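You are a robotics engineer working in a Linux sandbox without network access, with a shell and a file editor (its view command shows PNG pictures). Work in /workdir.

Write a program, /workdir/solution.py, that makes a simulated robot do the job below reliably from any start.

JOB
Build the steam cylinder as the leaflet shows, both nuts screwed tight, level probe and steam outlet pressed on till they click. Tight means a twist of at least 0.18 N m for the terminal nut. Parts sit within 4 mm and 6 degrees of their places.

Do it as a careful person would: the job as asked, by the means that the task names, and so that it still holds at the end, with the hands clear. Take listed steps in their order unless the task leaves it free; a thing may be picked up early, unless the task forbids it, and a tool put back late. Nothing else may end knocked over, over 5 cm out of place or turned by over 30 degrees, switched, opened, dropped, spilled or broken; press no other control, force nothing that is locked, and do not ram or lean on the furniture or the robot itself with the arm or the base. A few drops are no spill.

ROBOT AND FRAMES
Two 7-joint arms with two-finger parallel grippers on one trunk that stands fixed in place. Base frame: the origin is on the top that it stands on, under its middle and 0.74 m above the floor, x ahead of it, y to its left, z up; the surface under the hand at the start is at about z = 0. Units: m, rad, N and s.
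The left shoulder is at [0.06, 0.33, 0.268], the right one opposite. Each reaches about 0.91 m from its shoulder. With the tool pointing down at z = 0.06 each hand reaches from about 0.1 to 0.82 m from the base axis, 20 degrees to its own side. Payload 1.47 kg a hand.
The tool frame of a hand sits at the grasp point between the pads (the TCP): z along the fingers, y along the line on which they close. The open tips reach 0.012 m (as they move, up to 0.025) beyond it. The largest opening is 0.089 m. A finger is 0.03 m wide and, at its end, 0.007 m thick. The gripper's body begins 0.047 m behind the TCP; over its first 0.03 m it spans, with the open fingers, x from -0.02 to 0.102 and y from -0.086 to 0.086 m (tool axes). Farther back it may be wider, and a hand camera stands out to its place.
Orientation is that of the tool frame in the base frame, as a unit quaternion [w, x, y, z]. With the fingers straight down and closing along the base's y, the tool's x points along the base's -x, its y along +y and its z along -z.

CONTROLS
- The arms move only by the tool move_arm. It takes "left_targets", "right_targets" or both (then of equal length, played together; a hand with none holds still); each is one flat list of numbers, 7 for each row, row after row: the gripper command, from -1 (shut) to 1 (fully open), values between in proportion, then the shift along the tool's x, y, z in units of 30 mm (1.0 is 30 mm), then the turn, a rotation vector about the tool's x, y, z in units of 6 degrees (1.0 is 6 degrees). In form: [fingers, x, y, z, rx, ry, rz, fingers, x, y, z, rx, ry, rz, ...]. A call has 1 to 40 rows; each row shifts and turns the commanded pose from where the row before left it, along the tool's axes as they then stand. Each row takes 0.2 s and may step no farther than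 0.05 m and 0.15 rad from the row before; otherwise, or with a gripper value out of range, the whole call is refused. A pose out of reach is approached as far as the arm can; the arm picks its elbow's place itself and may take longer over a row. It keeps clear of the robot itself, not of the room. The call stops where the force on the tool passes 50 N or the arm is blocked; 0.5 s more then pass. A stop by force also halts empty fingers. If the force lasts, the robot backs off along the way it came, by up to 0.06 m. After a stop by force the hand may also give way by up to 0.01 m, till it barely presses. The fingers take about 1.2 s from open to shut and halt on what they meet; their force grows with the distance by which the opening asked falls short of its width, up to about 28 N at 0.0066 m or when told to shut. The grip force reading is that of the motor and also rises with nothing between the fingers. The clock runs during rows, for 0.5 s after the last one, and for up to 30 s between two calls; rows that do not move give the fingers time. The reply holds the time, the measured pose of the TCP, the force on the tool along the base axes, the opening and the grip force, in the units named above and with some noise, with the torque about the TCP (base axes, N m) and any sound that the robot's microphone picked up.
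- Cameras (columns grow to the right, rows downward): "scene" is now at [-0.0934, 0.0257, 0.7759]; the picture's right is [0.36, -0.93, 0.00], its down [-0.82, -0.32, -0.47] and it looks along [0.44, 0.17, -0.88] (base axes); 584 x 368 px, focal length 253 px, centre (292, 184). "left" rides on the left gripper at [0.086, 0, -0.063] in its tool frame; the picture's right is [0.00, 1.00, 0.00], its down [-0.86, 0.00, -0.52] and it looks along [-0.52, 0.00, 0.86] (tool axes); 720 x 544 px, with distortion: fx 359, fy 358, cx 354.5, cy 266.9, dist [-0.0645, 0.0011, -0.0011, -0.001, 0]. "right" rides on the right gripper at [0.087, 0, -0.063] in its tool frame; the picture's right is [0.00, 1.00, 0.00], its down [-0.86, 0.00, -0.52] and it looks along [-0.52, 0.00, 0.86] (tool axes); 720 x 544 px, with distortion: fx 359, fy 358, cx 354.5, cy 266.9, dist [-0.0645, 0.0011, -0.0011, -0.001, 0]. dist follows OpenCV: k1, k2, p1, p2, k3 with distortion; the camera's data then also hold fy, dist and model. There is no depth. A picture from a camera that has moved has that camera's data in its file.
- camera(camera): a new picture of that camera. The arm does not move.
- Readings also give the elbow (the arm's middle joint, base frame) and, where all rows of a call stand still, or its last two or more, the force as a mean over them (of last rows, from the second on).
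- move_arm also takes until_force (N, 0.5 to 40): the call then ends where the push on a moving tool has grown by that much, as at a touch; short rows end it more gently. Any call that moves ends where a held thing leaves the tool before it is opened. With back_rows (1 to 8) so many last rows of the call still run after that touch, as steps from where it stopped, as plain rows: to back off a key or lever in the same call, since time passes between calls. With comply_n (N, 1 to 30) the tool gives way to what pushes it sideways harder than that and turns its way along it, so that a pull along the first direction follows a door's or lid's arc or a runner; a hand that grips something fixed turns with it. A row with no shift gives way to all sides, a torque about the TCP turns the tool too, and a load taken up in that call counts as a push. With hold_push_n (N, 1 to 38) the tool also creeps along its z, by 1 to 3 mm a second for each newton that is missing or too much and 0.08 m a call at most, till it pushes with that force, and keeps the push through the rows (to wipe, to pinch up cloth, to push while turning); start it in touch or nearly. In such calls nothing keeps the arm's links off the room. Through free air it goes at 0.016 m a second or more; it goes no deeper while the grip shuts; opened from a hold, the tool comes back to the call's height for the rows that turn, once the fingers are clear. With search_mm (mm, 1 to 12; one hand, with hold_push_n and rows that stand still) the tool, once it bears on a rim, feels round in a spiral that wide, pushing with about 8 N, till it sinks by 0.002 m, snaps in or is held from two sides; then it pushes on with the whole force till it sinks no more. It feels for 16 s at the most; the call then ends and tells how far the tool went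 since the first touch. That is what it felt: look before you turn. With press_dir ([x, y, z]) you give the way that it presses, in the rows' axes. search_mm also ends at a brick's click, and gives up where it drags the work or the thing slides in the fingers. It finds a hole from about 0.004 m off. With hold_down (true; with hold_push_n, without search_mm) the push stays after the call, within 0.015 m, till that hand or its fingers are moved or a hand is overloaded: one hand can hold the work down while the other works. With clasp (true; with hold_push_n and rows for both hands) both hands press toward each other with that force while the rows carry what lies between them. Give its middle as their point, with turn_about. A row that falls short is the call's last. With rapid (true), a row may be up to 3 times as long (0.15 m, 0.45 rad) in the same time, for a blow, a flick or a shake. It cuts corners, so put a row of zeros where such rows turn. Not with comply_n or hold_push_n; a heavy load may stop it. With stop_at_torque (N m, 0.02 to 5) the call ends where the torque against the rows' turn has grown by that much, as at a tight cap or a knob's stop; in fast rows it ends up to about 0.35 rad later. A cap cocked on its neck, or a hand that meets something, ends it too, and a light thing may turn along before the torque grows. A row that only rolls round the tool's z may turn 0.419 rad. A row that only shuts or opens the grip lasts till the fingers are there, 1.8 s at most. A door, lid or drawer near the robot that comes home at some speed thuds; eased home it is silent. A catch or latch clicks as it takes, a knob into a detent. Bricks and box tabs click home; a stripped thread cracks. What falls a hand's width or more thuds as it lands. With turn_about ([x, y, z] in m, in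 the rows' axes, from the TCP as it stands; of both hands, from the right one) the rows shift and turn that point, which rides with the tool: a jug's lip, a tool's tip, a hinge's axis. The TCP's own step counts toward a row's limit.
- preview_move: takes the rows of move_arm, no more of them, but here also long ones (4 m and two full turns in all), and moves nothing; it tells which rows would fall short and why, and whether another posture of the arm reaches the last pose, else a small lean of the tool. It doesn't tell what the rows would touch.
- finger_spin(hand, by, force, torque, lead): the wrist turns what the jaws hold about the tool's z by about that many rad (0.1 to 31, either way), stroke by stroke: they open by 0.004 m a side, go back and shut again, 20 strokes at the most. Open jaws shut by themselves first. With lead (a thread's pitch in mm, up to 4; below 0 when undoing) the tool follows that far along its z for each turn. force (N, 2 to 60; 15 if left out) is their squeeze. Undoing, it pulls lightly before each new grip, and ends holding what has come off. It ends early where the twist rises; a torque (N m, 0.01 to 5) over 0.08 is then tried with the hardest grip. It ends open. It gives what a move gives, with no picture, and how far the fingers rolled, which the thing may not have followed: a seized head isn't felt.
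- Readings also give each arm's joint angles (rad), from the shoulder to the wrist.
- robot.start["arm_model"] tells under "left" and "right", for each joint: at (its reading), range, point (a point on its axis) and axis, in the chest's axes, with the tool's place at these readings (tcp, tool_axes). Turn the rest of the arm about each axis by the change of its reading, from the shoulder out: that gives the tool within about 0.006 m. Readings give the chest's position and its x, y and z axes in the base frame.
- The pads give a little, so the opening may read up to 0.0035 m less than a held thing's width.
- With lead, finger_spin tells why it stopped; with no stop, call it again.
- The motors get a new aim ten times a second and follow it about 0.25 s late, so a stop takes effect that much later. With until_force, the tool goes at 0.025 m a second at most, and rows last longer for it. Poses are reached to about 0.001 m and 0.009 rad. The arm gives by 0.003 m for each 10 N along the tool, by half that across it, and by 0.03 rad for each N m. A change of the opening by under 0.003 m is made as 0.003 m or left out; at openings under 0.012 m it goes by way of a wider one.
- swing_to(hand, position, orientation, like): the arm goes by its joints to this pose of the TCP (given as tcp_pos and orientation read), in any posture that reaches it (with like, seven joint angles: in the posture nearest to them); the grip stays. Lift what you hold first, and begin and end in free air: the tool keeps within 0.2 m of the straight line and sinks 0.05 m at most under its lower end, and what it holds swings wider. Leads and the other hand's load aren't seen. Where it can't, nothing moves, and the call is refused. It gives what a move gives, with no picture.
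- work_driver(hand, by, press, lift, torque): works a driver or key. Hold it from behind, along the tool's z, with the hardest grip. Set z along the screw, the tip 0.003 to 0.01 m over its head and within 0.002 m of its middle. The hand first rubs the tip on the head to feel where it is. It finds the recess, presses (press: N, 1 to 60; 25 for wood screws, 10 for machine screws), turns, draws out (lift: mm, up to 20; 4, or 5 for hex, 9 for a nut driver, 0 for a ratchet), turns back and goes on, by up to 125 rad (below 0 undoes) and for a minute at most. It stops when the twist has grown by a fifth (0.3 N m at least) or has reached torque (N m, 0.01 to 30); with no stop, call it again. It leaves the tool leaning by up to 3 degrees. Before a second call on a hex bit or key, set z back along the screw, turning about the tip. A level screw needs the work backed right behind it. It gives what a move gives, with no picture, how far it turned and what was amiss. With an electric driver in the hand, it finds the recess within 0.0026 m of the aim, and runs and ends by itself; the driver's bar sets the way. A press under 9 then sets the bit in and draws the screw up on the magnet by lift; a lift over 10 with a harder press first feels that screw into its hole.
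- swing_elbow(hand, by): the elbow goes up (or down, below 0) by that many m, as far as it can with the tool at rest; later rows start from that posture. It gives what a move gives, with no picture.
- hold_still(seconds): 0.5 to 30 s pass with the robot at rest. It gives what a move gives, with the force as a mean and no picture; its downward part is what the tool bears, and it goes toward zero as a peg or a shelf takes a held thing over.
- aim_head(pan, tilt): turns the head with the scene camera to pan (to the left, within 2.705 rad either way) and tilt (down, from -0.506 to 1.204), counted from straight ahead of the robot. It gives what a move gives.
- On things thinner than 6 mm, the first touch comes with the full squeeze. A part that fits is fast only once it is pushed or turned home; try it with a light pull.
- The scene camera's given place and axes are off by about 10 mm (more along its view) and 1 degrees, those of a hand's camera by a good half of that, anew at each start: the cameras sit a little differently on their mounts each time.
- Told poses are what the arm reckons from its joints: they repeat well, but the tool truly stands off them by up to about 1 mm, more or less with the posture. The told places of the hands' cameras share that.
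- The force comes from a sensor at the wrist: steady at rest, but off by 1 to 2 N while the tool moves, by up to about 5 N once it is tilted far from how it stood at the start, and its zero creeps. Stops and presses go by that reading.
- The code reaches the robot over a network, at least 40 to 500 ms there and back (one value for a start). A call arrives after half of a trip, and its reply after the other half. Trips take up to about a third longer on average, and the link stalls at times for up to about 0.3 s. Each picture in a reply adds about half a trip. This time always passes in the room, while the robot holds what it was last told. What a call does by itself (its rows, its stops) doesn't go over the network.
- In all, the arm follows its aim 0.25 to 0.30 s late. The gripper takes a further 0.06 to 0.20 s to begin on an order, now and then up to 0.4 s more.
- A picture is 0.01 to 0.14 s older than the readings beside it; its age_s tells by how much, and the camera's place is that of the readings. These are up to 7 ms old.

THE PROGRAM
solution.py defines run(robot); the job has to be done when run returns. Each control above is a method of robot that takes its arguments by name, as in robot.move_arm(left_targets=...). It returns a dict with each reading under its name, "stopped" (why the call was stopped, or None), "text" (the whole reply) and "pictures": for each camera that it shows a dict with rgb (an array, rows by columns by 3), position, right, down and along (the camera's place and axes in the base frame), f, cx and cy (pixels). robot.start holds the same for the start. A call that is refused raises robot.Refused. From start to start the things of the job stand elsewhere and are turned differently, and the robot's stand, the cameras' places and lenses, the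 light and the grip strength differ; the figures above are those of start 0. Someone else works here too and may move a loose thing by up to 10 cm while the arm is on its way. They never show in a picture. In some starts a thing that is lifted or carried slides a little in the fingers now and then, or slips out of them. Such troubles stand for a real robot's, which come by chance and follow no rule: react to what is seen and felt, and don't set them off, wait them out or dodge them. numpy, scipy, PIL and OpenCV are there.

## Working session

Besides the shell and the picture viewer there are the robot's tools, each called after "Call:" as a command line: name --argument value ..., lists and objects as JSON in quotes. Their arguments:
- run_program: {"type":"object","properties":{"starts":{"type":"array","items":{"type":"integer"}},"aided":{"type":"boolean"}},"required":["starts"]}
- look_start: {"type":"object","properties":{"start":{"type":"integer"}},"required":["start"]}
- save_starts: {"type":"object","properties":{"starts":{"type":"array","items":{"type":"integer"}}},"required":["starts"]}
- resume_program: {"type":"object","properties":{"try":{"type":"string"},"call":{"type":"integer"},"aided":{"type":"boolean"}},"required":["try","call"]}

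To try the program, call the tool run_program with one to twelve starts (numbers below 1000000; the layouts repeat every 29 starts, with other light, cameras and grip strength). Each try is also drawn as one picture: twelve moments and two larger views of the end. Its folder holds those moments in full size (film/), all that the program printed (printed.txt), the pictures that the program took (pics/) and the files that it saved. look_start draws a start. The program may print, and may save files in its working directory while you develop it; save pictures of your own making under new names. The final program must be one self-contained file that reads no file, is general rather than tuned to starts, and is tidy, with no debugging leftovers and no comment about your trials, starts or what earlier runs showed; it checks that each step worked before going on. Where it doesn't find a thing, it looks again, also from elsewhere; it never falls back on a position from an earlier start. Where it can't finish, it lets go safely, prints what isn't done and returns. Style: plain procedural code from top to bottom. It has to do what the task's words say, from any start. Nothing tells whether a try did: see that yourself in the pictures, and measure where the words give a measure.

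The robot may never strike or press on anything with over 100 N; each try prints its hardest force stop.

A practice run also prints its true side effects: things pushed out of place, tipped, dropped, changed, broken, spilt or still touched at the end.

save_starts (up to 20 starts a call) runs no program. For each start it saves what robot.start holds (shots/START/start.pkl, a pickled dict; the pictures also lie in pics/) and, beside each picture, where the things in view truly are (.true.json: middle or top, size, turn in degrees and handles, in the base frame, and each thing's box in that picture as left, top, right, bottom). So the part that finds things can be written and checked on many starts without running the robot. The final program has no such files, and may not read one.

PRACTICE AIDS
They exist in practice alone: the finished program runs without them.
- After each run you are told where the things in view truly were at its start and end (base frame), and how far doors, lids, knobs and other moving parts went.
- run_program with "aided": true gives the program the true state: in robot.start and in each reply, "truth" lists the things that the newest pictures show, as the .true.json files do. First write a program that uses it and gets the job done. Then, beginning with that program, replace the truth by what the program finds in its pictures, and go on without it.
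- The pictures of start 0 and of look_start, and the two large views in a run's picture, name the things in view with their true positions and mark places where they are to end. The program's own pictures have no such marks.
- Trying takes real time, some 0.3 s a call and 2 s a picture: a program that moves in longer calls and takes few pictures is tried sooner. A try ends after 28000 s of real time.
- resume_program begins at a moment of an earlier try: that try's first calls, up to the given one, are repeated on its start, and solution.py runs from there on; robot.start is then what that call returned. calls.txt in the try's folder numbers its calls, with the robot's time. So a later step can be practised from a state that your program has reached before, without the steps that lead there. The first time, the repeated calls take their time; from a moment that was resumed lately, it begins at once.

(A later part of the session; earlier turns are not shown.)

```bash
cd /workdir && cat src/a_head.py src/b_motion.py src/c_solids.py src/d_kit.py
```

```text
"""Builds the steam cylinder from its kit, in the order of the leaflet.

Lengths are in metres and poses are 4 x 4 matrices in the base frame. Every part is
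described by a few tubes and boxes; these serve both to measure its pose from the
edges in the hand cameras' pictures and to keep the grippers clear of it.
"""
from contextlib import suppress
from functools import lru_cache
from itertools import accumulate, islice, product

import cv2
import numpy as np
from scipy.ndimage import map_coordinates
from scipy.spatial import KDTree
from scipy.spatial.transform import Rotation

HANDS = ("left", "right")
UP = np.array([0.0, 0.0, 1.0])
FULL_OPENING = 0.0889

ROBOT = {}    # the robot, its arm model and its newest readings
AIM = {}      # commanded pose of each hand
OPENING = {}  # commanded opening of each hand
CLICKS = []   # when the microphone heard something snap home


class Trouble(Exception):
    """A step did not go as planned."""


# ---------------------------------------------------------------- poses

def shift(x=0.0, y=0.0, z=0.0):
    pose = np.eye(4)
    pose[:3, 3] = x, y, z
    return pose


def turn(vector):
    pose = np.eye(4)
    pose[:3, :3] = cv2.Rodrigues(np.array(vector, float))[0]
    return pose


def nudge(values):
    """The pose for three shifts and three turns, or a pose for each row of such values."""
    values = np.array(values, float)
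    pose = np.tile(np.eye(4), values.shape[:-1] + (1, 1))
    pose[..., :3, :3], pose[..., :3, 3] = Rotation.from_rotvec(values[..., 3:6]).as_matrix(), values[..., :3]
    return pose


def about_z(degrees):
    return turn([0, 0, np.radians(degrees)])


def about_y(degrees):
    return turn([0, np.radians(degrees), 0])


def turn_vector(matrix):
    return cv2.Rodrigues(matrix[:3, :3])[0].ravel()


def inverse(pose):
    return np.linalg.inv(pose)


def apply(pose, points):
    return (pose[:3, :3] @ np.transpose(points)).T + pose[:3, 3]


def unit(vectors):
    return vectors / np.maximum(np.linalg.norm(vectors, axis=-1, keepdims=True), 1e-12)


def heading(vector):
    return np.degrees(np.arctan2(vector[1], vector[0]))


def tilt(pose):
    return np.degrees(np.arccos(np.clip(pose[2, 2], -1, 1)))


def wrapped(degrees, period=360):
    return (degrees + period / 2) % period - period / 2


def is_near(pose, other, distance, degrees):
    return (np.linalg.norm(pose[:3, 3] - other[:3, 3]) < distance
            and np.linalg.norm(turn_vector(inverse(pose) @ other)) < np.radians(degrees))


def hand_pose(point, yaw, lean=0.0):
    """Fingers down at point, the camera looking towards yaw; lean swings the fingers that way."""
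    return shift(*point) @ about_z(yaw) @ about_y(180 - lean)


# ---------------------------------------------------------------- arms

def call(control, **arguments):
    reply = getattr(ROBOT["robot"], control)(**arguments)
    ROBOT["now"].update(reply)
    if any(line.startswith("heard") and "snap" in line for line in reply["text"].splitlines()):
        CLICKS.append(reply["time_s"])
    return reply


def other_hand(hand):
    return HANDS[1 - HANDS.index(hand)]


def reading(hand, name):
    return ROBOT["now"][hand + "_" + name]


def tool_pose(hand):
    w, x, y, z = reading(hand, "orientation")
    pose = shift(*reading(hand, "tcp_pos"))
    pose[:3, :3] = Rotation.from_quat([x, y, z, w]).as_matrix()
    return pose


def arm_model(told):
    """The arm in the base frame, with each joint as a twist matrix."""
    model = {key: np.array(value, float) for key, value in told.items()}
    model["point"] += ROBOT["now"]["chest position"]
    model["tool"] = shift(*(model["tcp"] + ROBOT["now"]["chest position"]))
    model["tool"][:3, :3] = model["tool_axes"].T
    model["twists"] = np.zeros((7, 4, 4))
    model["twists"][:, :3, :3] = np.cross(np.eye(3), model["axis"][:, None])
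    model["twists"][:, :3, 3] = np.cross(model["point"], model["axis"])
    return model


def arm_chain(model, joints):
    """For each link the pose that takes it from where the model has it to where these angles put it."""
    change, twists = (joints - model["at"])[:, None, None], model["twists"]
    steps = np.eye(4) + np.sin(change) * twists + (1 - np.cos(change)) * twists @ twists
    return np.array(list(accumulate(steps, np.matmul)))


def solve_arm(model, goal, elbow):
    """Joint angles that put the tool at goal with the third joint at elbow, or None."""
    outward = apply(goal, [0, 0, -0.2]) - model["point"][0]
    joints = np.array([np.radians(heading(outward)) * model["axis"][0, 2], 0.2, elbow, 1.6, 0, 1.3, 0])
    moving = [0, 1, 3, 4, 5, 6]
    for count in range(20):
        links = arm_chain(model, joints)
        tool, twists = links[6] @ model["tool"], links @ model["twists"] @ inverse(links)
        axes = twists[:, [2, 0, 1], [1, 2, 0]]
        error = np.concatenate([goal[:3, 3] - tool[:3, 3], 0.3 * turn_vector(goal @ inverse(tool))])
        if count == 0:
            joints[6] = error[3:] @ axes[6] / 0.3
        elif np.linalg.norm(error) < 3e-4:
            return wrapped(joints, 2 * np.pi)
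        else:
            jacobian = np.hstack([(twists @ tool[:, 3])[:, :3], 0.3 * axes])[moving]
            step = np.linalg.solve(jacobian @ jacobian.T + 2e-5 * np.eye(6), jacobian @ error)
            joints[moving] += step * min(1, 0.5 / max(abs(step).max(), 1e-9))
    return None


def posture(hand, goal):
    """Joint angles that reach goal with the elbow up and well inside the limits, or None."""
    model = ROBOT["arms"][hand]
    for elbow in (0, 0.5, -0.5):
        joints = solve_arm(model, goal, elbow)
        if joints is None or joints[3] < 0.55:
            return None
        if (joints > model["range"][:, 0] + 0.08).all() and (joints < model["range"][:, 1] - 0.08).all() and joints[5] > 0.2:
            return joints
    return None


def poses_between(start, goal, step):
    """Poses along the straight way, both ends included, at most step apart."""
    travel, spin = goal[:3, 3] - start[:3, 3], turn_vector(inverse(start) @ goal)
    count = int(np.clip(np.ceil(max(np.linalg.norm(travel) / step, np.linalg.norm(spin) / 0.13)), 1, 40))
    return [shift(*(travel * share)) @ start @ turn(spin * share) for share in np.linspace(0, 1, count + 1)]


def rows_to(hand, goal, step):
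    """The arguments for move_arm that take the hand straight to goal."""
    poses, rows = poses_between(AIM[hand], goal, step), []
    for before, after in zip(poses, poses[1:]):
        change = inverse(before) @ after
        rows += [np.clip(2 * OPENING[hand] / FULL_OPENING - 1, -1, 1), *change[:3, 3] / 0.03, *turn_vector(change) / np.radians(6)]
    return {hand + "_targets": [float(value) for value in rows]}


def reachable(hand, goal):
    return "every row is in reach" in ROBOT["robot"].preview_move(**rows_to(hand, goal, 0.04))["text"]


def move(hand, goal, step=0.03, **options):
    """Moves in a straight line. With options, a stop is left for the caller to judge."""
    start = AIM[hand]
    reply = call("move_arm", **rows_to(hand, goal, step), **options)
    reached = tool_pose(hand)
    short = "out of reach" in reply["text"]
    if reply["stopped"] and "until_force" in options and not short:
        way = unit(goal[:3, 3] - start[:3, 3])
        AIM[hand] = shift(*(way * (way @ (reached[:3, 3] - goal[:3, 3])))) @ goal
    elif reply["stopped"] or short or "hold_push_n" in options:
        AIM[hand] = reached
    else:
        AIM[hand] = goal
    if short or (reply["stopped"] and not options):
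        raise Trouble("the %s hand was stopped: %s" % (hand, reply["stopped"] or "out of reach"))
    return reply


def settle(hand, goal, tip=(0, 0, 0)):
    """Trims away what the joints' friction leaves between the tool's point tip and its place at goal."""
    for _ in range(3):
        error = apply(goal, tip) - apply(tool_pose(hand), tip)
        if np.linalg.norm(error[:2]) < 0.0003:
            break
        move(hand, shift(*(0.7 * error[:2])) @ AIM[hand])


def jaws(hand, opening):
    OPENING[hand] = opening
    move(hand, AIM[hand])
    return reading(hand, "gripper_width")


def swing(hand, goal):
    """Goes by the joints to goal, through free air. False if the arm cannot take that pose."""
    joints = posture(hand, goal)
    if joints is None:
        return False
    x, y, z, w = Rotation.from_matrix(goal[:3, :3]).as_quat().tolist()
    try:
        reply = call("swing_to", hand=hand, position=goal[:3, 3].tolist(), orientation=[w, x, y, z],
                     like=joints.tolist())
    except ROBOT["robot"].Refused:
        return False
    AIM[hand] = tool_pose(hand) if reply["stopped"] else goal
    if reply["stopped"]:
        raise Trouble("the %s hand was stopped: %s" % (hand, reply["stopped"]))
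    return True


def connect(robot):
    ROBOT.update(robot=robot, now=dict(robot.start), arms={})
    for hand in HANDS:
        ROBOT["arms"][hand] = arm_model(robot.start["arm_model"][hand])
        AIM[hand] = tool_pose(hand)
        OPENING[hand] = reading(hand, "gripper_width")

# ---------------------------------------------------------------- solids

def tube(radius, bottom, top, hole=0, x=0, y=0, edges=True, name=None):
    """An upright tube, given in mm. Without edges it only hides and blocks."""
    return {"round": True, "edges": edges, "name": name, "centre": np.array([x, y, (bottom + top) / 2]) / 1000,
            "size": np.array([radius, radius, (top - bottom) / 2]) / 1000, "hole": hole / 1000}


def box(x0, x1, y0, y1, z0, z1, edges=True, name=None):
    """A box, given in mm."""
    low, high = np.array([x0, y0, z0]) / 1000, np.array([x1, y1, z1]) / 1000
    return {"round": False, "edges": edges, "name": name, "centre": (low + high) / 2, "size": abs(high - low) / 2}


def placed(solid, pose):
    """The solid moved to a pose that is upright and turned by a multiple of a right angle."""
    return dict(solid, centre=apply(pose, solid["centre"]), size=abs(pose[:3, :3]).round() @ solid["size"])


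def top_of(solid):
    return solid["centre"][2] + solid["size"][2]


def distance_to(solid, points):
    """Distance of points from a solid; below zero inside it."""
    local = points - solid["centre"]
    if solid["round"]:
        radial = np.hypot(local[:, 0], local[:, 1])
        side = radial - solid["size"][0]
        if solid["hole"]:
            side = np.maximum(side, solid["hole"] - radial)
        beyond = np.array([side, abs(local[:, 2]) - solid["size"][2]]).T
    else:
        beyond = abs(local) - solid["size"]
    return np.linalg.norm(np.maximum(beyond, 0), axis=1) + np.minimum(beyond.max(axis=1), 0)


def hidden_by(solid, points, eye):
    """Which of the points the solid hides from the eye."""
    local, ray = points - solid["centre"], eye - points + 1e-9
    size = solid["size"] - 0.00015
    near, far = (-size - local) / ray, (size - local) / ray
    first, last = np.maximum(np.minimum(near, far).max(axis=1), 0), np.minimum(np.maximum(near, far).min(axis=1), 1)
    if not solid["round"] or not (first < last).any():
        return first < last
    square = (ray[:, :2] ** 2).sum(axis=1)
    middle = -(local[:, :2] * ray[:, :2]).sum(axis=1) / square
    miss = (local[:, :2] ** 2).sum(axis=1) / square - middle ** 2
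    outer = np.sqrt(np.maximum(size[0] ** 2 / square - miss, 0))
    inner = np.sqrt(np.maximum((solid["hole"] + 0.00015) ** 2 / square - miss, 0)) * (solid["hole"] > 0)
    first, last = np.maximum(first, middle - outer), np.minimum(last, middle + outer)
    return (first < last) & ((first < middle - inner) | (last > middle + inner))


def edges_of(solid, spacing, eye=None):
    """Points along a solid's edges and their directions, with a tube's outline as seen from eye."""
    size, curves = solid["size"], []

    def line(middle, axis):
        count = int(np.clip(2 * size[axis] / spacing, 1, 60))
        direction = np.tile(np.eye(3)[axis], (count, 1))
        curves.append((middle + direction * size[axis] * ((2 * np.arange(count) + 1) / count - 1)[:, None], direction))

    if solid["round"]:
        for radius in filter(None, (size[0], solid["hole"])):
            angle = np.linspace(0, 2 * np.pi, int(np.clip(6.3 * radius / spacing, 8, 100)), endpoint=False)
            spoke = np.c_[np.cos(angle), np.sin(angle), 0 * angle]
            along = np.c_[-spoke[:, 1], spoke[:, 0], 0 * angle]
            curves += [(radius * spoke + side * size[2] * UP, along) for side in (-1, 1)]
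        if eye is None:
            angles = np.linspace(0, 2 * np.pi, int(np.clip(6.3 * size[0] / spacing, 4, 40)), endpoint=False)
        else:
            towards = eye - solid["centre"]
            spread = np.arccos(min(1, size[0] / max(np.hypot(*towards[:2]), 1e-9)))
            angles = np.radians(heading(towards)) + np.array([-spread, spread] if spread else [])
        for angle in angles:
            line(size[0] * np.array([np.cos(angle), np.sin(angle), 0]), 2)
    else:
        for axis in range(3):
            for signs in ((0, -1, -1), (0, -1, 1), (0, 1, -1), (0, 1, 1)):
                line(size * np.roll(signs, axis), axis)
    points, directions = map(np.vstack, zip(*curves))
    return points + solid["centre"], directions


def finger_reach(opening):
    """How far the fingertips stand beyond the TCP; they move on an arc."""
    return np.sqrt(0.055 ** 2 - (opening / 2 - 0.009) ** 2) - 0.03004


def fingers(opening, closing_to=None):
    """Both fingers in the tool's frame; with closing_to, the room that they sweep."""
    narrow = opening if closing_to is None else closing_to
    inner, outer, tip = 500 * narrow, 500 * opening, 1000 * finger_reach(narrow)
    solids = []
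    for side in (-1, 1):
        solids += [box(-15, 15, side * inner, side * (outer + 7), tip - 10, tip),
                   box(-15, 15, side * inner, side * (outer + 13), tip - 44, tip - 10),
                   box(-15, 15, side * (inner + 2), side * (outer + 26), tip - 56, tip - 44),
                   box(-15, 15, side * (inner + 2), side * (outer + 47), -92, tip - 56)]
    return solids


HAND_BODY = [box(-25, 25, -53, 53, -80, -44), box(-37, 37, -53, 53, -150, -80), box(-54, -30, -16, 16, -120, -78),
             box(66, 104, -16, 16, -98, -53), box(30, 66, -8, 8, -125, -78), tube(54, -178, -150), tube(42, -290, -178)]


# ---------------------------------------------------------------- the kit

BOARD_TOP, LID_TOP = 0.012, 0.148
ON_CYLINDER = 0.125  # a part with its middle above this lies on the cylinder

# Where the board's holders bear parts; these places are searched first.
HOLDERS = {"electrode": ((0.075, -0.162, 0.11), (0.075, -0.227, 0.11)),
           "washer": ((-0.035, -0.16, 0.024), (-0.035, -0.22, 0.024))}

# Solids in mm. The board and the shell count z from the table, each part from its own bottom.
SOLIDS = {
    "board": [box(-170, 170, -420, 420, 0, 12), tube(11, 12, 48, x=-35, y=-290)]
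    + [box(33, 117, y - 9.5, y + 9.5, 12, 50) for y in (-162, -227)]
    + [box(-164, -6, y - 5, y + 5, 12, 22) for y in (165, 215)]
    + [box(-146, -114, y - 4, y + 4, 12, 22) for y in (-30, 30)]
    + [tube(7, 12, 21, x=-35, y=y) for y in (-160, -220)]
    + [box(-80, 80, -80, 80, 12, 20, edges=False)],
    "shell": [tube(80.7, 133, 149, hole=76.1, name="rim"), tube(76.4, 131, 137.4, hole=68),
              tube(18.9, 24, 43.2, hole=15.7, name="socket"),
              box(-34.5, 34.5, 44.1, 56, 24, 53.5, name="slot"), box(-34.5, 34.5, -56, -44.1, 24, 53.5, name="slot"),
              tube(74, 12, 132, hole=67.5, edges=False), tube(68, 12, 24, edges=False)],
    "strainer": [tube(15.1, 2.5, 85.5), tube(6.4, 85.5, 107, name="peg"), tube(13, 0, 2.5, edges=False)],
    "electrode": [tube(6.65, 78.5, 117.2, name="collar"), tube(2.85, 117.2, 159.4, name="stud"), box(-1.1, 1.1, -30, 30, 0, 86.4)],
    "bar": [box(-13, 13, -63, 63, 0, 10)] + [tube(9.4, 9.9, 10, y=y) for y in (-50, 0, 50)],
    "gasket": [tube(75.5, 0, 4.9, hole=68.8)],
    "lid": [tube(75.6, 0, 5.6), tube(12, 5.6, 24, hole=8.8, name="boss"), tube(8.9, 5.6, 13.7, hole=4.8, x=-48, name="boss")]
    + [tube(10.8, 5.6, 19.6, hole=3.4, y=y) for y in (-50, 50)],
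    "washer": [tube(12, 0, 4.7, hole=3.7)],
    "nut": [tube(12.8, 4, 14, hole=3.1), tube(7.4, 0, 4, hole=3.9)],
    "probe": [tube(8, 34.5, 55.8), tube(2.4, 0.3, 34.5)],
    "outlet": [tube(16.9, 15, 18.5, hole=8.5), tube(16.7, 0, 15, hole=13.2), tube(11.4, 18.5, 45.8, hole=8.5)],
}

SYMMETRY = {"bar": 180, "electrode": 180, "lid": 360}  # the other parts are round

# Colours against the shell's white, as ranges of log(red / green), log(blue / green) and log(green).
COLOURS = {
    "strainer": [((-2.0, -0.22), (-2.0, -0.15), (-3.0, 0.3))],
    "plate": [((-0.1, 0.1), (-0.08, 0.2), (-2.8, 0.0))],
    "bar": [((0.35, 0.75), (-2.0, -0.33), (-1.3, 0.1))],
    "gasket": [((0.55, 2.0), (-0.45, 0.1), (-2.2, -0.3))],
    "lid": [((-0.07, 0.07), (-0.07, 0.07), (-0.36, 0.6))],
    "washer": [((-0.1, 0.12), (-0.08, 0.2), (-2.8, -0.55))],
    "nut": [((0.05, 0.42), (-1.5, -0.5), (-2.0, 0.6)), ((-0.1, 0.42), (-1.5, -0.15), (0.1, 1.0))],
    "probe": [((0.05, 0.42), (-5.0, -0.75), (-1.6, 0.5))],
    "outlet": [((-0.4, -0.04), (0.03, 0.4), (-3.0, -0.4))],
}

# Inner and outer radius of the patch of colour that a part makes from above.
PATCHES = {"strainer": (0, 0.018), "plate": (0, 0.035), "bar": (0, 0.05), "gasket": (0.066, 0.078), "lid": (0, 0.072),
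           "washer": (0, 0.012), "nut": (0, 0.012), "probe": (0, 0.01), "outlet": (0, 0.018)}
SPANS = {"strainer": 0.03, "electrode": 0.065, "bar": 0.02}  # how far the part's middle can be from the patch's

# How a part can lie, as tilt and the step in which to try headings; then the tilts it takes across an edge.
RESTS = {
    "strainer": (((0, 360), (90, 6)), ()),
    "electrode": (((94, 5),), ()),
    "bar": (((0, 5),), ()),
    "gasket": (((0, 360),), ()),
    "lid": (((0, 6),), ()),
    "washer": (((0, 360), (90, 15)), ()),
    "nut": (((0, 360), (180, 360), (90, 20)), ((62, 20), (118, 20), (25, 30), (155, 30))),
    "probe": (((90, 10),), ((77, 10), (103, 10))),
    "outlet": (((101, 12), (0, 360), (180, 360)), ((77, 12), (125, 12))),
}


# The leaflet's order: each part with the place of its bottom in the cylinder's frame, in mm, and its turn.
STEPS = [("strainer", 0, 0, 24, 0), ("electrode", 0, 50, 24, 90), ("electrode", 0, -50, 24, 90), ("bar", 0, 0, 112, 0),
         ("gasket", 0, 0, 137, 0), ("lid", 0, 0, 142, 0), ("washer", 0, 50, 162, 0), ("washer", 0, -50, 162, 0),
         ("nut", 0, 50, 167, 0), ("nut", 0, -50, 167, 0), ("probe", -48, 0, 122, 0), ("outlet", 0, 0, 150, 0)]

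# How high above its place a part is let go.
LET_GO = {"gasket": 0.0115, "nut": 0.006, "probe": 0.023, "outlet": 0.001}

# How high above its first guide a part is held for a last look, where it can slide far in the fingers.
HOVER = {"electrode": 0.036}

# What a part has to find on its way down, from the top.
GUIDES = {"strainer": ("socket",), "electrode": ("slot",), "bar": ("stud", "collar", "peg"), "gasket": ("rim",),
          "lid": ("stud", "rim"), "washer": ("stud",), "nut": ("stud",), "probe": ("boss",), "outlet": ("boss",)}

PINS = ("stud", "collar", "peg")  # these may lean

NUT_WIDTH, PITCH, TIGHT_TORQUE = 0.0256, 0.001, 0.25
```

```bash
cd /workdir && cat src/e_vision.py src/f_find.py
```

```text
# ---------------------------------------------------------------- measuring in pictures

MOUNT = {hand: np.eye(4) for hand in HANDS}  # true camera pose in the frame of the told one
WHITE = {}                                   # the shell's colour as each camera sees it


def edge_field(image, blur):
    """For each pixel a complex number: twice the angle of the edge there, and how clear it is."""
    smooth = cv2.GaussianBlur(image, (0, 0), blur)
    across, down = cv2.Sobel(smooth, -1, 1, 0) / 8, cv2.Sobel(smooth, -1, 0, 1) / 8
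    xx, yy, xy = (cv2.GaussianBlur(p.sum(axis=2), (0, 0), blur) for p in (across ** 2, down ** 2, across * down))
    floor = (0.035 * smooth.mean(axis=2) + 1.5) ** 2 / blur
    return ((xx - yy + 2j * xy) / (xx + yy + floor)).astype(np.complex64)


def make_view(hand, picture, tool, opening):
    told = shift(*picture["position"])
    told[:3, :3] = Rotation.from_matrix(np.array([picture[k] for k in ("right", "down", "along")]).T).as_matrix()
    image = picture["rgb"].astype(np.float32)
    return {"hand": hand, "told": told, "tool": tool, "opening": opening, "lens": picture,
            "image": cv2.GaussianBlur(image, (0, 0), 0.7), "sharp": edge_field(image, 0.8), "soft": edge_field(image, 1.6)}


def look(hand):
    picture = call("camera", camera=hand)["pictures"][hand]
    return make_view(hand, picture, tool_pose(hand), reading(hand, "gripper_width"))


def camera_pose(view):
    return view["told"] @ MOUNT[view["hand"]]


def project(view, points, pose=np.eye(4)):
    """Pixels of a body's points; given many poses of the body, a row of them for each."""
    lens, pose = view["lens"], inverse(camera_pose(view)) @ pose
    x, y, depth = np.moveaxis(points @ pose[..., :3, :3].swapaxes(-1, -2) + pose[..., None, :3, 3], -1, 0)
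    x, y = x / np.maximum(depth, 1e-3), y / np.maximum(depth, 1e-3)
    k1, k2, p1, p2, k3 = lens["dist"]
    square = np.minimum(x * x + y * y, 3)
    gain = 1 + square * (k1 + square * (k2 + square * k3))
    return np.stack([lens["f"] * (x * gain + 2 * p1 * x * y + p2 * (square + 2 * x * x)) + lens["cx"],
                     lens["fy"] * (y * gain + p1 * (square + 2 * y * y) + 2 * p2 * x * y) + lens["cy"]], axis=-1)


def in_picture(view, pixels):
    rows, columns = view["sharp"].shape
    return (pixels[..., 0] > 3) & (pixels[..., 0] < columns - 4) & (pixels[..., 1] > 3) & (pixels[..., 1] < rows - 4)


def in_sight(view, points, others):
    """Which base frame points are neither outside the picture nor behind the fingers or the others."""
    seen = in_picture(view, project(view, points))
    for solids, pose in [(fingers(view["opening"] + 0.0005), view["tool"])] + others:
        back = inverse(pose)
        local, eye = apply(back, points[seen]), apply(back, camera_pose(view)[:3, 3])
        seen[seen] = ~np.any([hidden_by(solid, local, eye) for solid in solids], axis=0)
    return seen


def outline(view, solids, pose, others):
    """The body's edge points that the view shows, in the body's frame, and the edges' normals in the picture."""
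    eye = apply(inverse(pose), camera_pose(view)[:3, 3])
    spacing = 4 * np.linalg.norm(eye - solids[0]["centre"]) / view["lens"]["f"]
    points, directions = map(np.vstack, zip(*[edges_of(s, spacing, eye) for s in solids if s["edges"]]))
    seen = in_sight(view, apply(pose, points), [(solids, pose)] + others)
    points, directions = points[seen], directions[seen]
    along = unit(project(view, points + 1e-4 * directions, pose) - project(view, points, pose))
    return points, np.c_[-along[:, 1], along[:, 0]]


def sample(image, pixels):
    column, row = np.moveaxis(np.rint(pixels).astype(int), -1, 0)
    return image[np.clip(row, 0, image.shape[0] - 1), np.clip(column, 0, image.shape[1] - 1)]


def agreement(view, field, pixels, normals):
    """Per point, from -1 to 1: whether the picture has an edge there that runs the same way."""
    return (sample(view[field], pixels) * (normals[:, 0] - 1j * normals[:, 1]) ** 2).real * in_picture(view, pixels)


def edge_share(views, solids, pose, others, changes):
    """How well the body's edges match the pictures after each of these small changes of its pose."""
    total, count = 0, 5
    for view in views:
        points, normals = outline(view, solids, pose, others)
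        keep = slice(None, None, 1 + len(points) // 150)
        total = total + agreement(view, "soft", project(view, points[keep], changes @ pose), normals[keep]).sum(axis=1)
        count += len(points[keep])
    return total / count


def scan(views, solids, pose, span, others, plane=np.eye(3)[:2]):
    """Slides the body in the plane, up to span either way, to where its edges match best. Gives score and pose."""
    nearest = min(np.linalg.norm(camera_pose(view)[:3, 3] - pose[:3, 3]) for view in views)
    steps = np.linspace(-span, span, 2 * int(span / (0.008 * nearest)) + 3)
    changes = nudge(np.array(list(product(steps, steps))) @ np.c_[plane, 0 * plane])
    scores = edge_share(views, solids, pose, others, changes)
    return scores.max(), changes[np.argmax(scores)] @ pose


def nearest_edges(view, pixels, normals, reach):
    """How far along each normal the picture's edge lies, and how much to trust it."""
    steps = np.arange(-reach - 1, reach + 1.01, 0.5)
    places = pixels[:, None] + steps[:, None] * normals[:, None]
    profile = np.stack([map_coordinates(view["image"][..., k], [places[..., 1], places[..., 0]], order=1, mode="nearest")
                        for k in range(3)], axis=-1)
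    slope = np.linalg.norm(profile[:, 2:] - profile[:, :-2], axis=2)
    before, at, after, steps = slope[:, :-2], slope[:, 1:-1], slope[:, 2:], steps[2:-2]
    merit = np.sqrt(at) * (at > before) * (at >= after) * np.exp(-(steps / reach) ** 2)
    pick = np.arange(len(pixels)), np.argmax(merit, axis=1)
    bend = np.minimum(before[pick] - 2 * at[pick] + after[pick], -1e-6)
    found = steps[pick[1]] + np.clip(0.25 * (before[pick] - after[pick]) / bend, -0.3, 0.3)
    clear = agreement(view, "sharp", pixels + found[:, None] * normals, normals)
    return found, np.maximum(clear, 0) * (merit[pick] > 0)


def adjust(views, things, poses_for, spreads, others, reaches=(5, 3, 2, 2)):
    """Finds the values, each within about its spread of zero, for which the things' edges fit the views.

    Each thing is a list of solids, and poses_for(values, view) lists their poses. Gives the values and a score up to 1.
    """
    spreads = np.array(spreads, float)
    scaled, score = np.zeros(len(spreads)), 0.0
    for reach in reaches:
        gaps, trusts, slopes = [], [], []
        for view in views:
            placed = list(zip(things, poses_for(scaled * spreads, view)))
            varied = np.array([poses_for((scaled + 0.01 * way) * spreads, view) for way in np.eye(len(spreads))])
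            for k, (solids, pose) in enumerate(placed):
                points, normals = outline(view, solids, pose, others + placed[:k] + placed[k + 1:])
                pixels = project(view, points, pose)
                gap, trust = nearest_edges(view, pixels, normals, reach)
                gaps.append(gap)
                trusts.append(trust)
                slopes.append(((project(view, points, varied[:, k]) - pixels) * normals).sum(axis=2).T / 0.01)
        gaps, trusts, slopes = np.concatenate(gaps), np.concatenate(trusts), np.vstack(slopes)
        step = np.zeros(len(spreads))
        for _ in range(6):
            weights = trusts / (1 + ((gaps - slopes @ step) / (0.3 * reach)) ** 2)
            step = np.linalg.solve((slopes.T * weights) @ slopes + np.eye(len(spreads)), (slopes.T * weights) @ gaps - scaled)
        scaled = scaled + step
        score = (trusts * np.exp(-((gaps - slopes @ step) / 0.9) ** 2)).sum() / (len(gaps) + 5)
    return scaled * spreads, score


def refine(views, solids, pose, spreads, others, frame=None):
    """Fits a body's pose; spreads are three shifts in mm and three turns in degrees, along the frame's axes."""
    frame = shift(*apply(pose, solids[0]["centre"])) if frame is None else frame
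    rest = inverse(frame) @ pose
    spreads = np.r_[np.array(spreads[:3]) / 1000, np.radians(spreads[3:])]
    values, score = adjust(views, [solids], lambda values, view: [frame @ nudge(values) @ rest], spreads, others)
    return score, frame @ nudge(values) @ rest


def follow(views, solids, pose, span, spreads, others):
    """Finds a body that has shifted sideways by up to span. Gives score and pose."""
    return refine(views, solids, scan(views, solids, pose, span, others)[1], spreads, others)

# ---------------------------------------------------------------- finding the parts

SCENE = {"board": shift(z=-2), "shell": shift(z=-2)}  # their poses; far out of the way until they are found
BUILT = []   # solids of the cylinder as far as it is built
LOOSE = []   # the parts still to be fitted: {"kind", "pose"}

RANDOM = np.random.default_rng(0)
TURNS = np.array([about_z(angle) for angle in range(0, 360, 15)])
CERTAIN, SURE, PLAUSIBLE = 0.42, 0.3, 0.2                 # scores of a fit
LEVEL, TIPPED = (3, 3, 0.7, 0.1, 0.1, 4), (3, 3, 2, 5, 5, 5)  # how far a fit may stray, in mm and degrees


def bodies(*without):
    """Everything known that can hide or obstruct a part, as solids and pose."""
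    return [(BUILT, SCENE["shell"]), (SOLIDS["board"], SCENE["board"])] + [
        (SOLIDS[part["kind"]], part["pose"]) for part in LOOSE if not any(part is other for other in without)]


def surface(solids, spacing=0.004):
    return np.vstack([edges_of(solid, spacing)[0] for solid in solids])


def middle(kind, pose):
    return apply(pose, SOLIDS[kind][0]["centre"])


def blockers(views, point, reach, without=None):
    """Those solids that lie near enough to the lines of sight to hide something within reach of the point."""
    lines = np.vstack([np.linspace(point, camera_pose(view)[:3, 3], 40) for view in views])
    near = [([solid for solid in solids if distance_to(solid, apply(inverse(pose), lines)).min() < reach + 0.006], pose)
            for solids, pose in bodies(without)]
    return [body for body in near if body[0]]


def coloured(view, kind, pixels):
    red, green, blue = np.moveaxis(np.log((sample(view["image"], pixels) + 1) / WHITE[view["hand"]]), -1, 0)
    values, ranges = np.stack([red - green, blue - green, green], axis=-1)[..., None, :], np.array(COLOURS[kind])
    return ((values > ranges[..., 0]) & (values < ranges[..., 1])).all(axis=-1).any(axis=-1)


def colour_share(views, kind, pose, others, changes=np.eye(4)):
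    """How much of the part would show its colour at this pose, or after each of these small changes of it."""
    if kind not in COLOURS:
        return 1.0
    core = dict(SOLIDS[kind][0])
    core["size"] = np.maximum(core["size"] - 0.003, 0.001)
    if core["round"] and core["hole"]:
        core["hole"] += 0.003
    points = surface([core])
    points = points[::1 + len(points) // 100]
    hits = np.hstack([coloured(view, kind, project(view, points[in_sight(view, apply(pose, points), others)], changes @ pose))
                      for view in views])
    return hits.sum(axis=-1) / (hits.shape[-1] + 1)


def resting(kind, point, level, part_tilt, part_heading):
    """The pose of a part that rests on this level with its middle over the point."""
    pose = about_z(part_heading) @ about_y(part_tilt)
    lowest = apply(pose, surface(SOLIDS[kind], 0.002))[:, 2].min()
    return shift(*(point[:2] - middle(kind, pose)[:2]), level - lowest) @ pose


def supports():
    """What a part can lie on besides the table, as solids and pose."""
    return [([solid for solid in SOLIDS["board"] if solid["edges"]], SCENE["board"]), (BUILT, SCENE["shell"])]


def levels_near(point):
    """Heights of the surfaces near the point that a part could rest on."""
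    aloft = int(point[2] > ON_CYLINDER)
    solids, pose = supports()[aloft]
    local = apply(inverse(pose), point)
    levels = [top_of(solid) for solid in solids if aloft * ON_CYLINDER < top_of(solid) < LID_TOP + 0.003
              and distance_to(solid, np.array([[*local[:2], solid["centre"][2]]]))[0] < 0.03 + 0.05 * aloft]
    if not levels or (abs(local[:2]) > SOLIDS["board"][0]["size"][:2] - 0.02).any():
        levels.append(0.0)
    return sorted(set(np.round(levels, 4)))


def rests_near(kind, point):
    """Poses in which the part could rest near the point, each with how far its fit may stray."""
    stands = apply(SCENE["board"], HOLDERS["electrode"])
    if kind == "electrode" and np.linalg.norm(stands[:, :2] - point[:2], axis=1).min() < 0.012:
        stand = shift(*point[:2], BOARD_TOP) @ about_z(heading(SCENE["board"][:3, 1]))
        return [(stand @ about_y(lean), (3, 3, 0.5, 1, 0.3, 1)) for lean in np.arange(-2.4, 2.5, 0.8)]
    level_rests, edge_rests = RESTS[kind]
    levels, rests, axis = levels_near(point), [], shift(*point[:2])
    for level in levels:
        for part_tilt, step in level_rests + (edge_rests if level < levels[-1] else ()):
            first = resting(kind, point, level, part_tilt, 0)
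            spreads = LEVEL if (part_tilt, step) in level_rests else TIPPED
            rests += [(axis @ about_z(angle) @ inverse(axis) @ first, spreads) for angle in range(0, SYMMETRY.get(kind, 360), step)]
    return rests


def support_gap(kind, pose):
    """How far the part, at this pose, would float above its support; below zero it would sink into it."""
    points = apply(pose, surface(SOLIDS[kind], 0.003))
    gaps = [distance_to(solid, apply(inverse(frame), points)).min() for solids, frame in supports() for solid in solids]
    return min(points[:, 2].min(), *gaps)


def by_colour(views, kind, fit, others):
    """The fit, with its score lowered where its colour is wrong."""
    score, pose = fit
    return score * min(1, 0.4 + 1.2 * colour_share(views, kind, pose, others)), pose


def judged(views, kind, fit, others):
    """The fit of a loose part, with its score lowered where its colour or its support is wrong."""
    score, pose = by_colour(views, kind, fit, others)
    if kind != "electrode" or tilt(pose) > 10:
        score *= np.exp(-(max(0, abs(support_gap(kind, pose)) - 0.0015) / 0.003) ** 2)
    return score, pose


def weakest_match(views, solids, pose, others):
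    """How well the body's edges match in the direction in which they do worst; a mere straight line fails this."""
    matched, count = 0, 2
    for view in views:
        points, normals = outline(view, solids, pose, others)
        weights = (unit(normals @ camera_pose(view)[:2, :2].T) @ TURNS[:12, :2, 0].T) ** 4
        matched = matched + agreement(view, "sharp", project(view, points, pose), normals) @ weights
        count = count + weights.sum(axis=0)
    return (matched / count).min()


def ranked(fits):
    return sorted(fits, key=lambda fit: -fit[0])


def best(fits):
    return ranked(fits)[0]


def shaken(views, kind, pose, others):
    """The pose of a part that may lie askew: tries random changes of its pose and narrows them down round the best."""
    spread = np.diag([0.012] * 3 + [0.25] * 3) ** 2
    for _ in range(12):
        values = np.vstack([np.zeros(6), RANDOM.multivariate_normal(np.zeros(6), spread, 1000)])
        centre = shift(*middle(kind, pose))
        changes = centre @ nudge(values) @ inverse(centre)
        merits = edge_share(views, SOLIDS[kind], pose, others, changes) + colour_share(views, kind, pose, others, changes) / 2
        elite = np.argsort(-merits)[:25]
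        pose, apart = changes[elite[0]] @ pose, values[elite] - values[elite[0]]
        spread = 0.15 * spread + 0.7 * apart.T @ apart / len(apart)
    return pose


def identify(views, kind, point, span, part=None):
    """Finds how a part lies within span of the point; for a known part it tries harder. Gives score and pose."""
    views = [view for view in views if in_picture(view, project(view, point)).all()]
    if not views:
        return 0.0, None
    views, solids = sorted(views, key=lambda view: np.linalg.norm(camera_pose(view)[:3, 3] - point))[:3], SOLIDS[kind]
    others = blockers(views, point, span + np.linalg.norm(surface(solids) - solids[0]["centre"], axis=1).max(), part)

    def fitted(judge, pose, spreads):
        score, pose = judge(views, kind, refine(views, solids, pose, spreads, others), others)
        return min(score, 1.3 * weakest_match(views, solids, pose, others)), pose

    def merit(fit):
        """Of two poses that fit about equally well, the one that explains more edges is right."""
        return fit[0] * sum(len(outline(view, solids, fit[1], others)[0]) for view in views) ** 0.4

    rough = ranked(scan(views, solids, pose, span, others) + (spreads,) for pose, spreads in rests_near(kind, point))
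    likely = ranked(judged(views, kind, fit[:2], others) + fit[2:] for fit in rough[:24])[:6]
    fit = max((fitted(judged, pose, spreads) for _, pose, spreads in likely), key=merit)
    if part is not None and fit[0] < CERTAIN:
        starts = [part["pose"], fit[1]] * 2 + [guess[1] for guess in likely]
        _, pose = max((fitted(by_colour, shaken(views, kind, pose, others), TIPPED) for pose in starts), key=merit)
        other = max((fitted(by_colour, pose @ about_z(angle), TIPPED) for angle in range(0, SYMMETRY.get(kind, 1), 6)), key=merit)
        if other[0] > SURE and merit(other) > 1.25 * merit(fit) and abs(support_gap(kind, other[1])) < 0.012:
            return other
    return fit


def patches(views, kind, count):
    """The places on and round the board, and on the cylinder, where the kind's colour is thickest."""
    cell = 0.0025
    x, y = np.meshgrid(np.arange(-0.3, 0.32, cell), np.arange(-0.445, 0.445, cell))
    points = apply(SCENE["board"], np.c_[x.ravel(), y.ravel(), np.full(x.size, 0.024)])
    points[np.linalg.norm(points[:, :2] - SCENE["shell"][:2, 3], axis=1) < 0.078, 2] = LID_TOP + 0.007
    for view in views:
        view.setdefault("ground", in_sight(view, points, [(SOLIDS["shell"], SCENE["shell"])]))
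    votes = sum(coloured(view, kind, project(view, points)) & view["ground"] for view in views) / (sum(view["ground"] for view in views) + 0.3)
    inner, outer = PATCHES[kind]
    steps = np.arange(-int(1.6 * outer / cell), int(1.6 * outer / cell) + 1) * cell
    radius = np.hypot(steps, steps[:, None])
    inside, around = (radius >= inner) & (radius <= outer), radius > 1.3 * outer
    strength = cv2.filter2D(votes.reshape(x.shape), -1, inside / inside.sum() - 0.7 * around / around.sum()).ravel()
    found = []
    while len(found) < count and strength.max() > 0.06:
        found.append(points[np.argmax(strength)])
        strength[np.linalg.norm(points - found[-1], axis=1) < 2 * outer] = 0
    return found


def coloured_room(views, kind):
    """The points over and round the board at which most of the views see the kind's colour."""
    points = apply(SCENE["board"], np.mgrid[-0.25:0.3:0.004, -0.445:0.445:0.004, 0:0.26:0.004].reshape(3, -1).T)
    votes = sum(coloured(view, kind, project(view, points)) for view in views)
    points, votes = points[votes >= 3], votes[votes >= 3]
    return points[votes > 0.7 * sum(in_sight(view, points, [(BUILT, SCENE["shell"])]) for view in views)]


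def askew(views, kind):
    """Fits for a part that hangs or leans, from those of many random poses that best fill the room of its colour."""
    cloud, core, others = coloured_room(views, kind), surface(SOLIDS[kind][:1], 0.02), bodies()
    if len(cloud) < 20:
        return []
    turns = Rotation.random(80000, RANDOM).as_matrix()
    turns = turns[turns[:, 2, 2] > -0.2]
    places = RANDOM.choice(cloud, len(turns)) - (turns @ RANDOM.choice(core, len(turns))[..., None])[..., 0]
    gaps, _ = KDTree(cloud).query(core @ turns.swapaxes(1, 2) + places[:, None], distance_upper_bound=0.02)
    fits = []
    for k in np.argsort(np.minimum(gaps, 0.02).sum(axis=1))[:5]:
        pose = shaken(views, kind, shift(*places[k]) @ turn(turn_vector(turns[k])), others)
        fits.append(by_colour(views, kind, refine(views, SOLIDS[kind], pose, TIPPED, others), others))
    return ranked(fits)[:2]


def leads(views, kind, count):
    """Scores and poses of what looks like such a part in these views, the most likely first."""
    def fits_at(places, span):
        return [fit for fit in ranked(identify(views, kind, place, span) for place in places) if fit[0] > 0.08]

    if kind in HOLDERS:
        yield from fits_at(apply(SCENE["board"], HOLDERS[kind]), 0.004)
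    yield from fits_at(patches(views, "plate" if kind == "electrode" else kind, count + 3), SPANS.get(kind, 0.012))
    if kind in ("strainer", "bar", "gasket"):
        yield from askew(views, kind)


def find_shell(views):
    """Searches the whole work area for the shell's rim. Gives score and pose."""
    return best(scan(views, SOLIDS["shell"][:2], shift(x, y), 0.04, [])
                for x in np.arange(0.24, 0.53, 0.07) for y in np.arange(-0.2, 0.45, 0.07))


def fit_mount(hand, views, names):
    """Adjusts how the camera sits on the hand, together with the named things' places. Gives the score."""
    def poses(values):
        return [SCENE[name] @ nudge([x, y, 0, 0, 0, angle]) for name, (x, y, angle) in zip(names, values[6:].reshape(-1, 3))]

    def poses_for(values, view):
        return camera_pose(view) @ inverse(nudge(values)) @ inverse(camera_pose(view)) @ poses(values)

    spreads = [0.004] * 3 + [0.01] * 3 + [0.003, 0.003, 0.03] * len(names)
    values, score = adjust(views, [SOLIDS[name] for name in names], poses_for, spreads, [], (5, 4, 3, 3, 2, 2))
    MOUNT[hand] = MOUNT[hand] @ nudge(values)
    SCENE.update(zip(names, poses(values)))
    return score


def calibrate(hand, round_views, far_views):
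    """Measures the camera's mount, the shell and the board, from views all round the shell and others. Gives the score."""
    rows, places = [], []
    for view in round_views:
        _, pose = best(scan([view], SOLIDS["shell"], shift(z=z) @ SCENE["shell"], 0.024, []) for z in np.linspace(-0.016, 0.016, 9))
        places.append(pose[:3, 3])
        rows.append(np.c_[-camera_pose(view)[:3, :3], np.eye(3)[:, :2]])
    rough = np.linalg.lstsq(np.vstack(rows), np.concatenate(places), rcond=None)[0]
    MOUNT[hand] = MOUNT[hand] @ shift(*rough[:3])
    SCENE["shell"] = shift(*rough[3:])
    score = fit_mount(hand, round_views, ["shell"])
    _, SCENE["board"] = best(scan(round_views, SOLIDS["board"], SCENE["shell"] @ about_z(angle), 0.006, [(SOLIDS["shell"], SCENE["shell"])])
                             for angle in np.arange(-5, 5.1, 0.5))
    fit_mount(hand, round_views + far_views, ["shell", "board"])
    rim = apply(SCENE["shell"], edges_of(tube(78.4, 148.9, 149), 0.01)[0])
    WHITE[hand] = np.median(np.vstack([sample(view["image"], project(view, rim)) for view in round_views]), axis=0)
    return score
```

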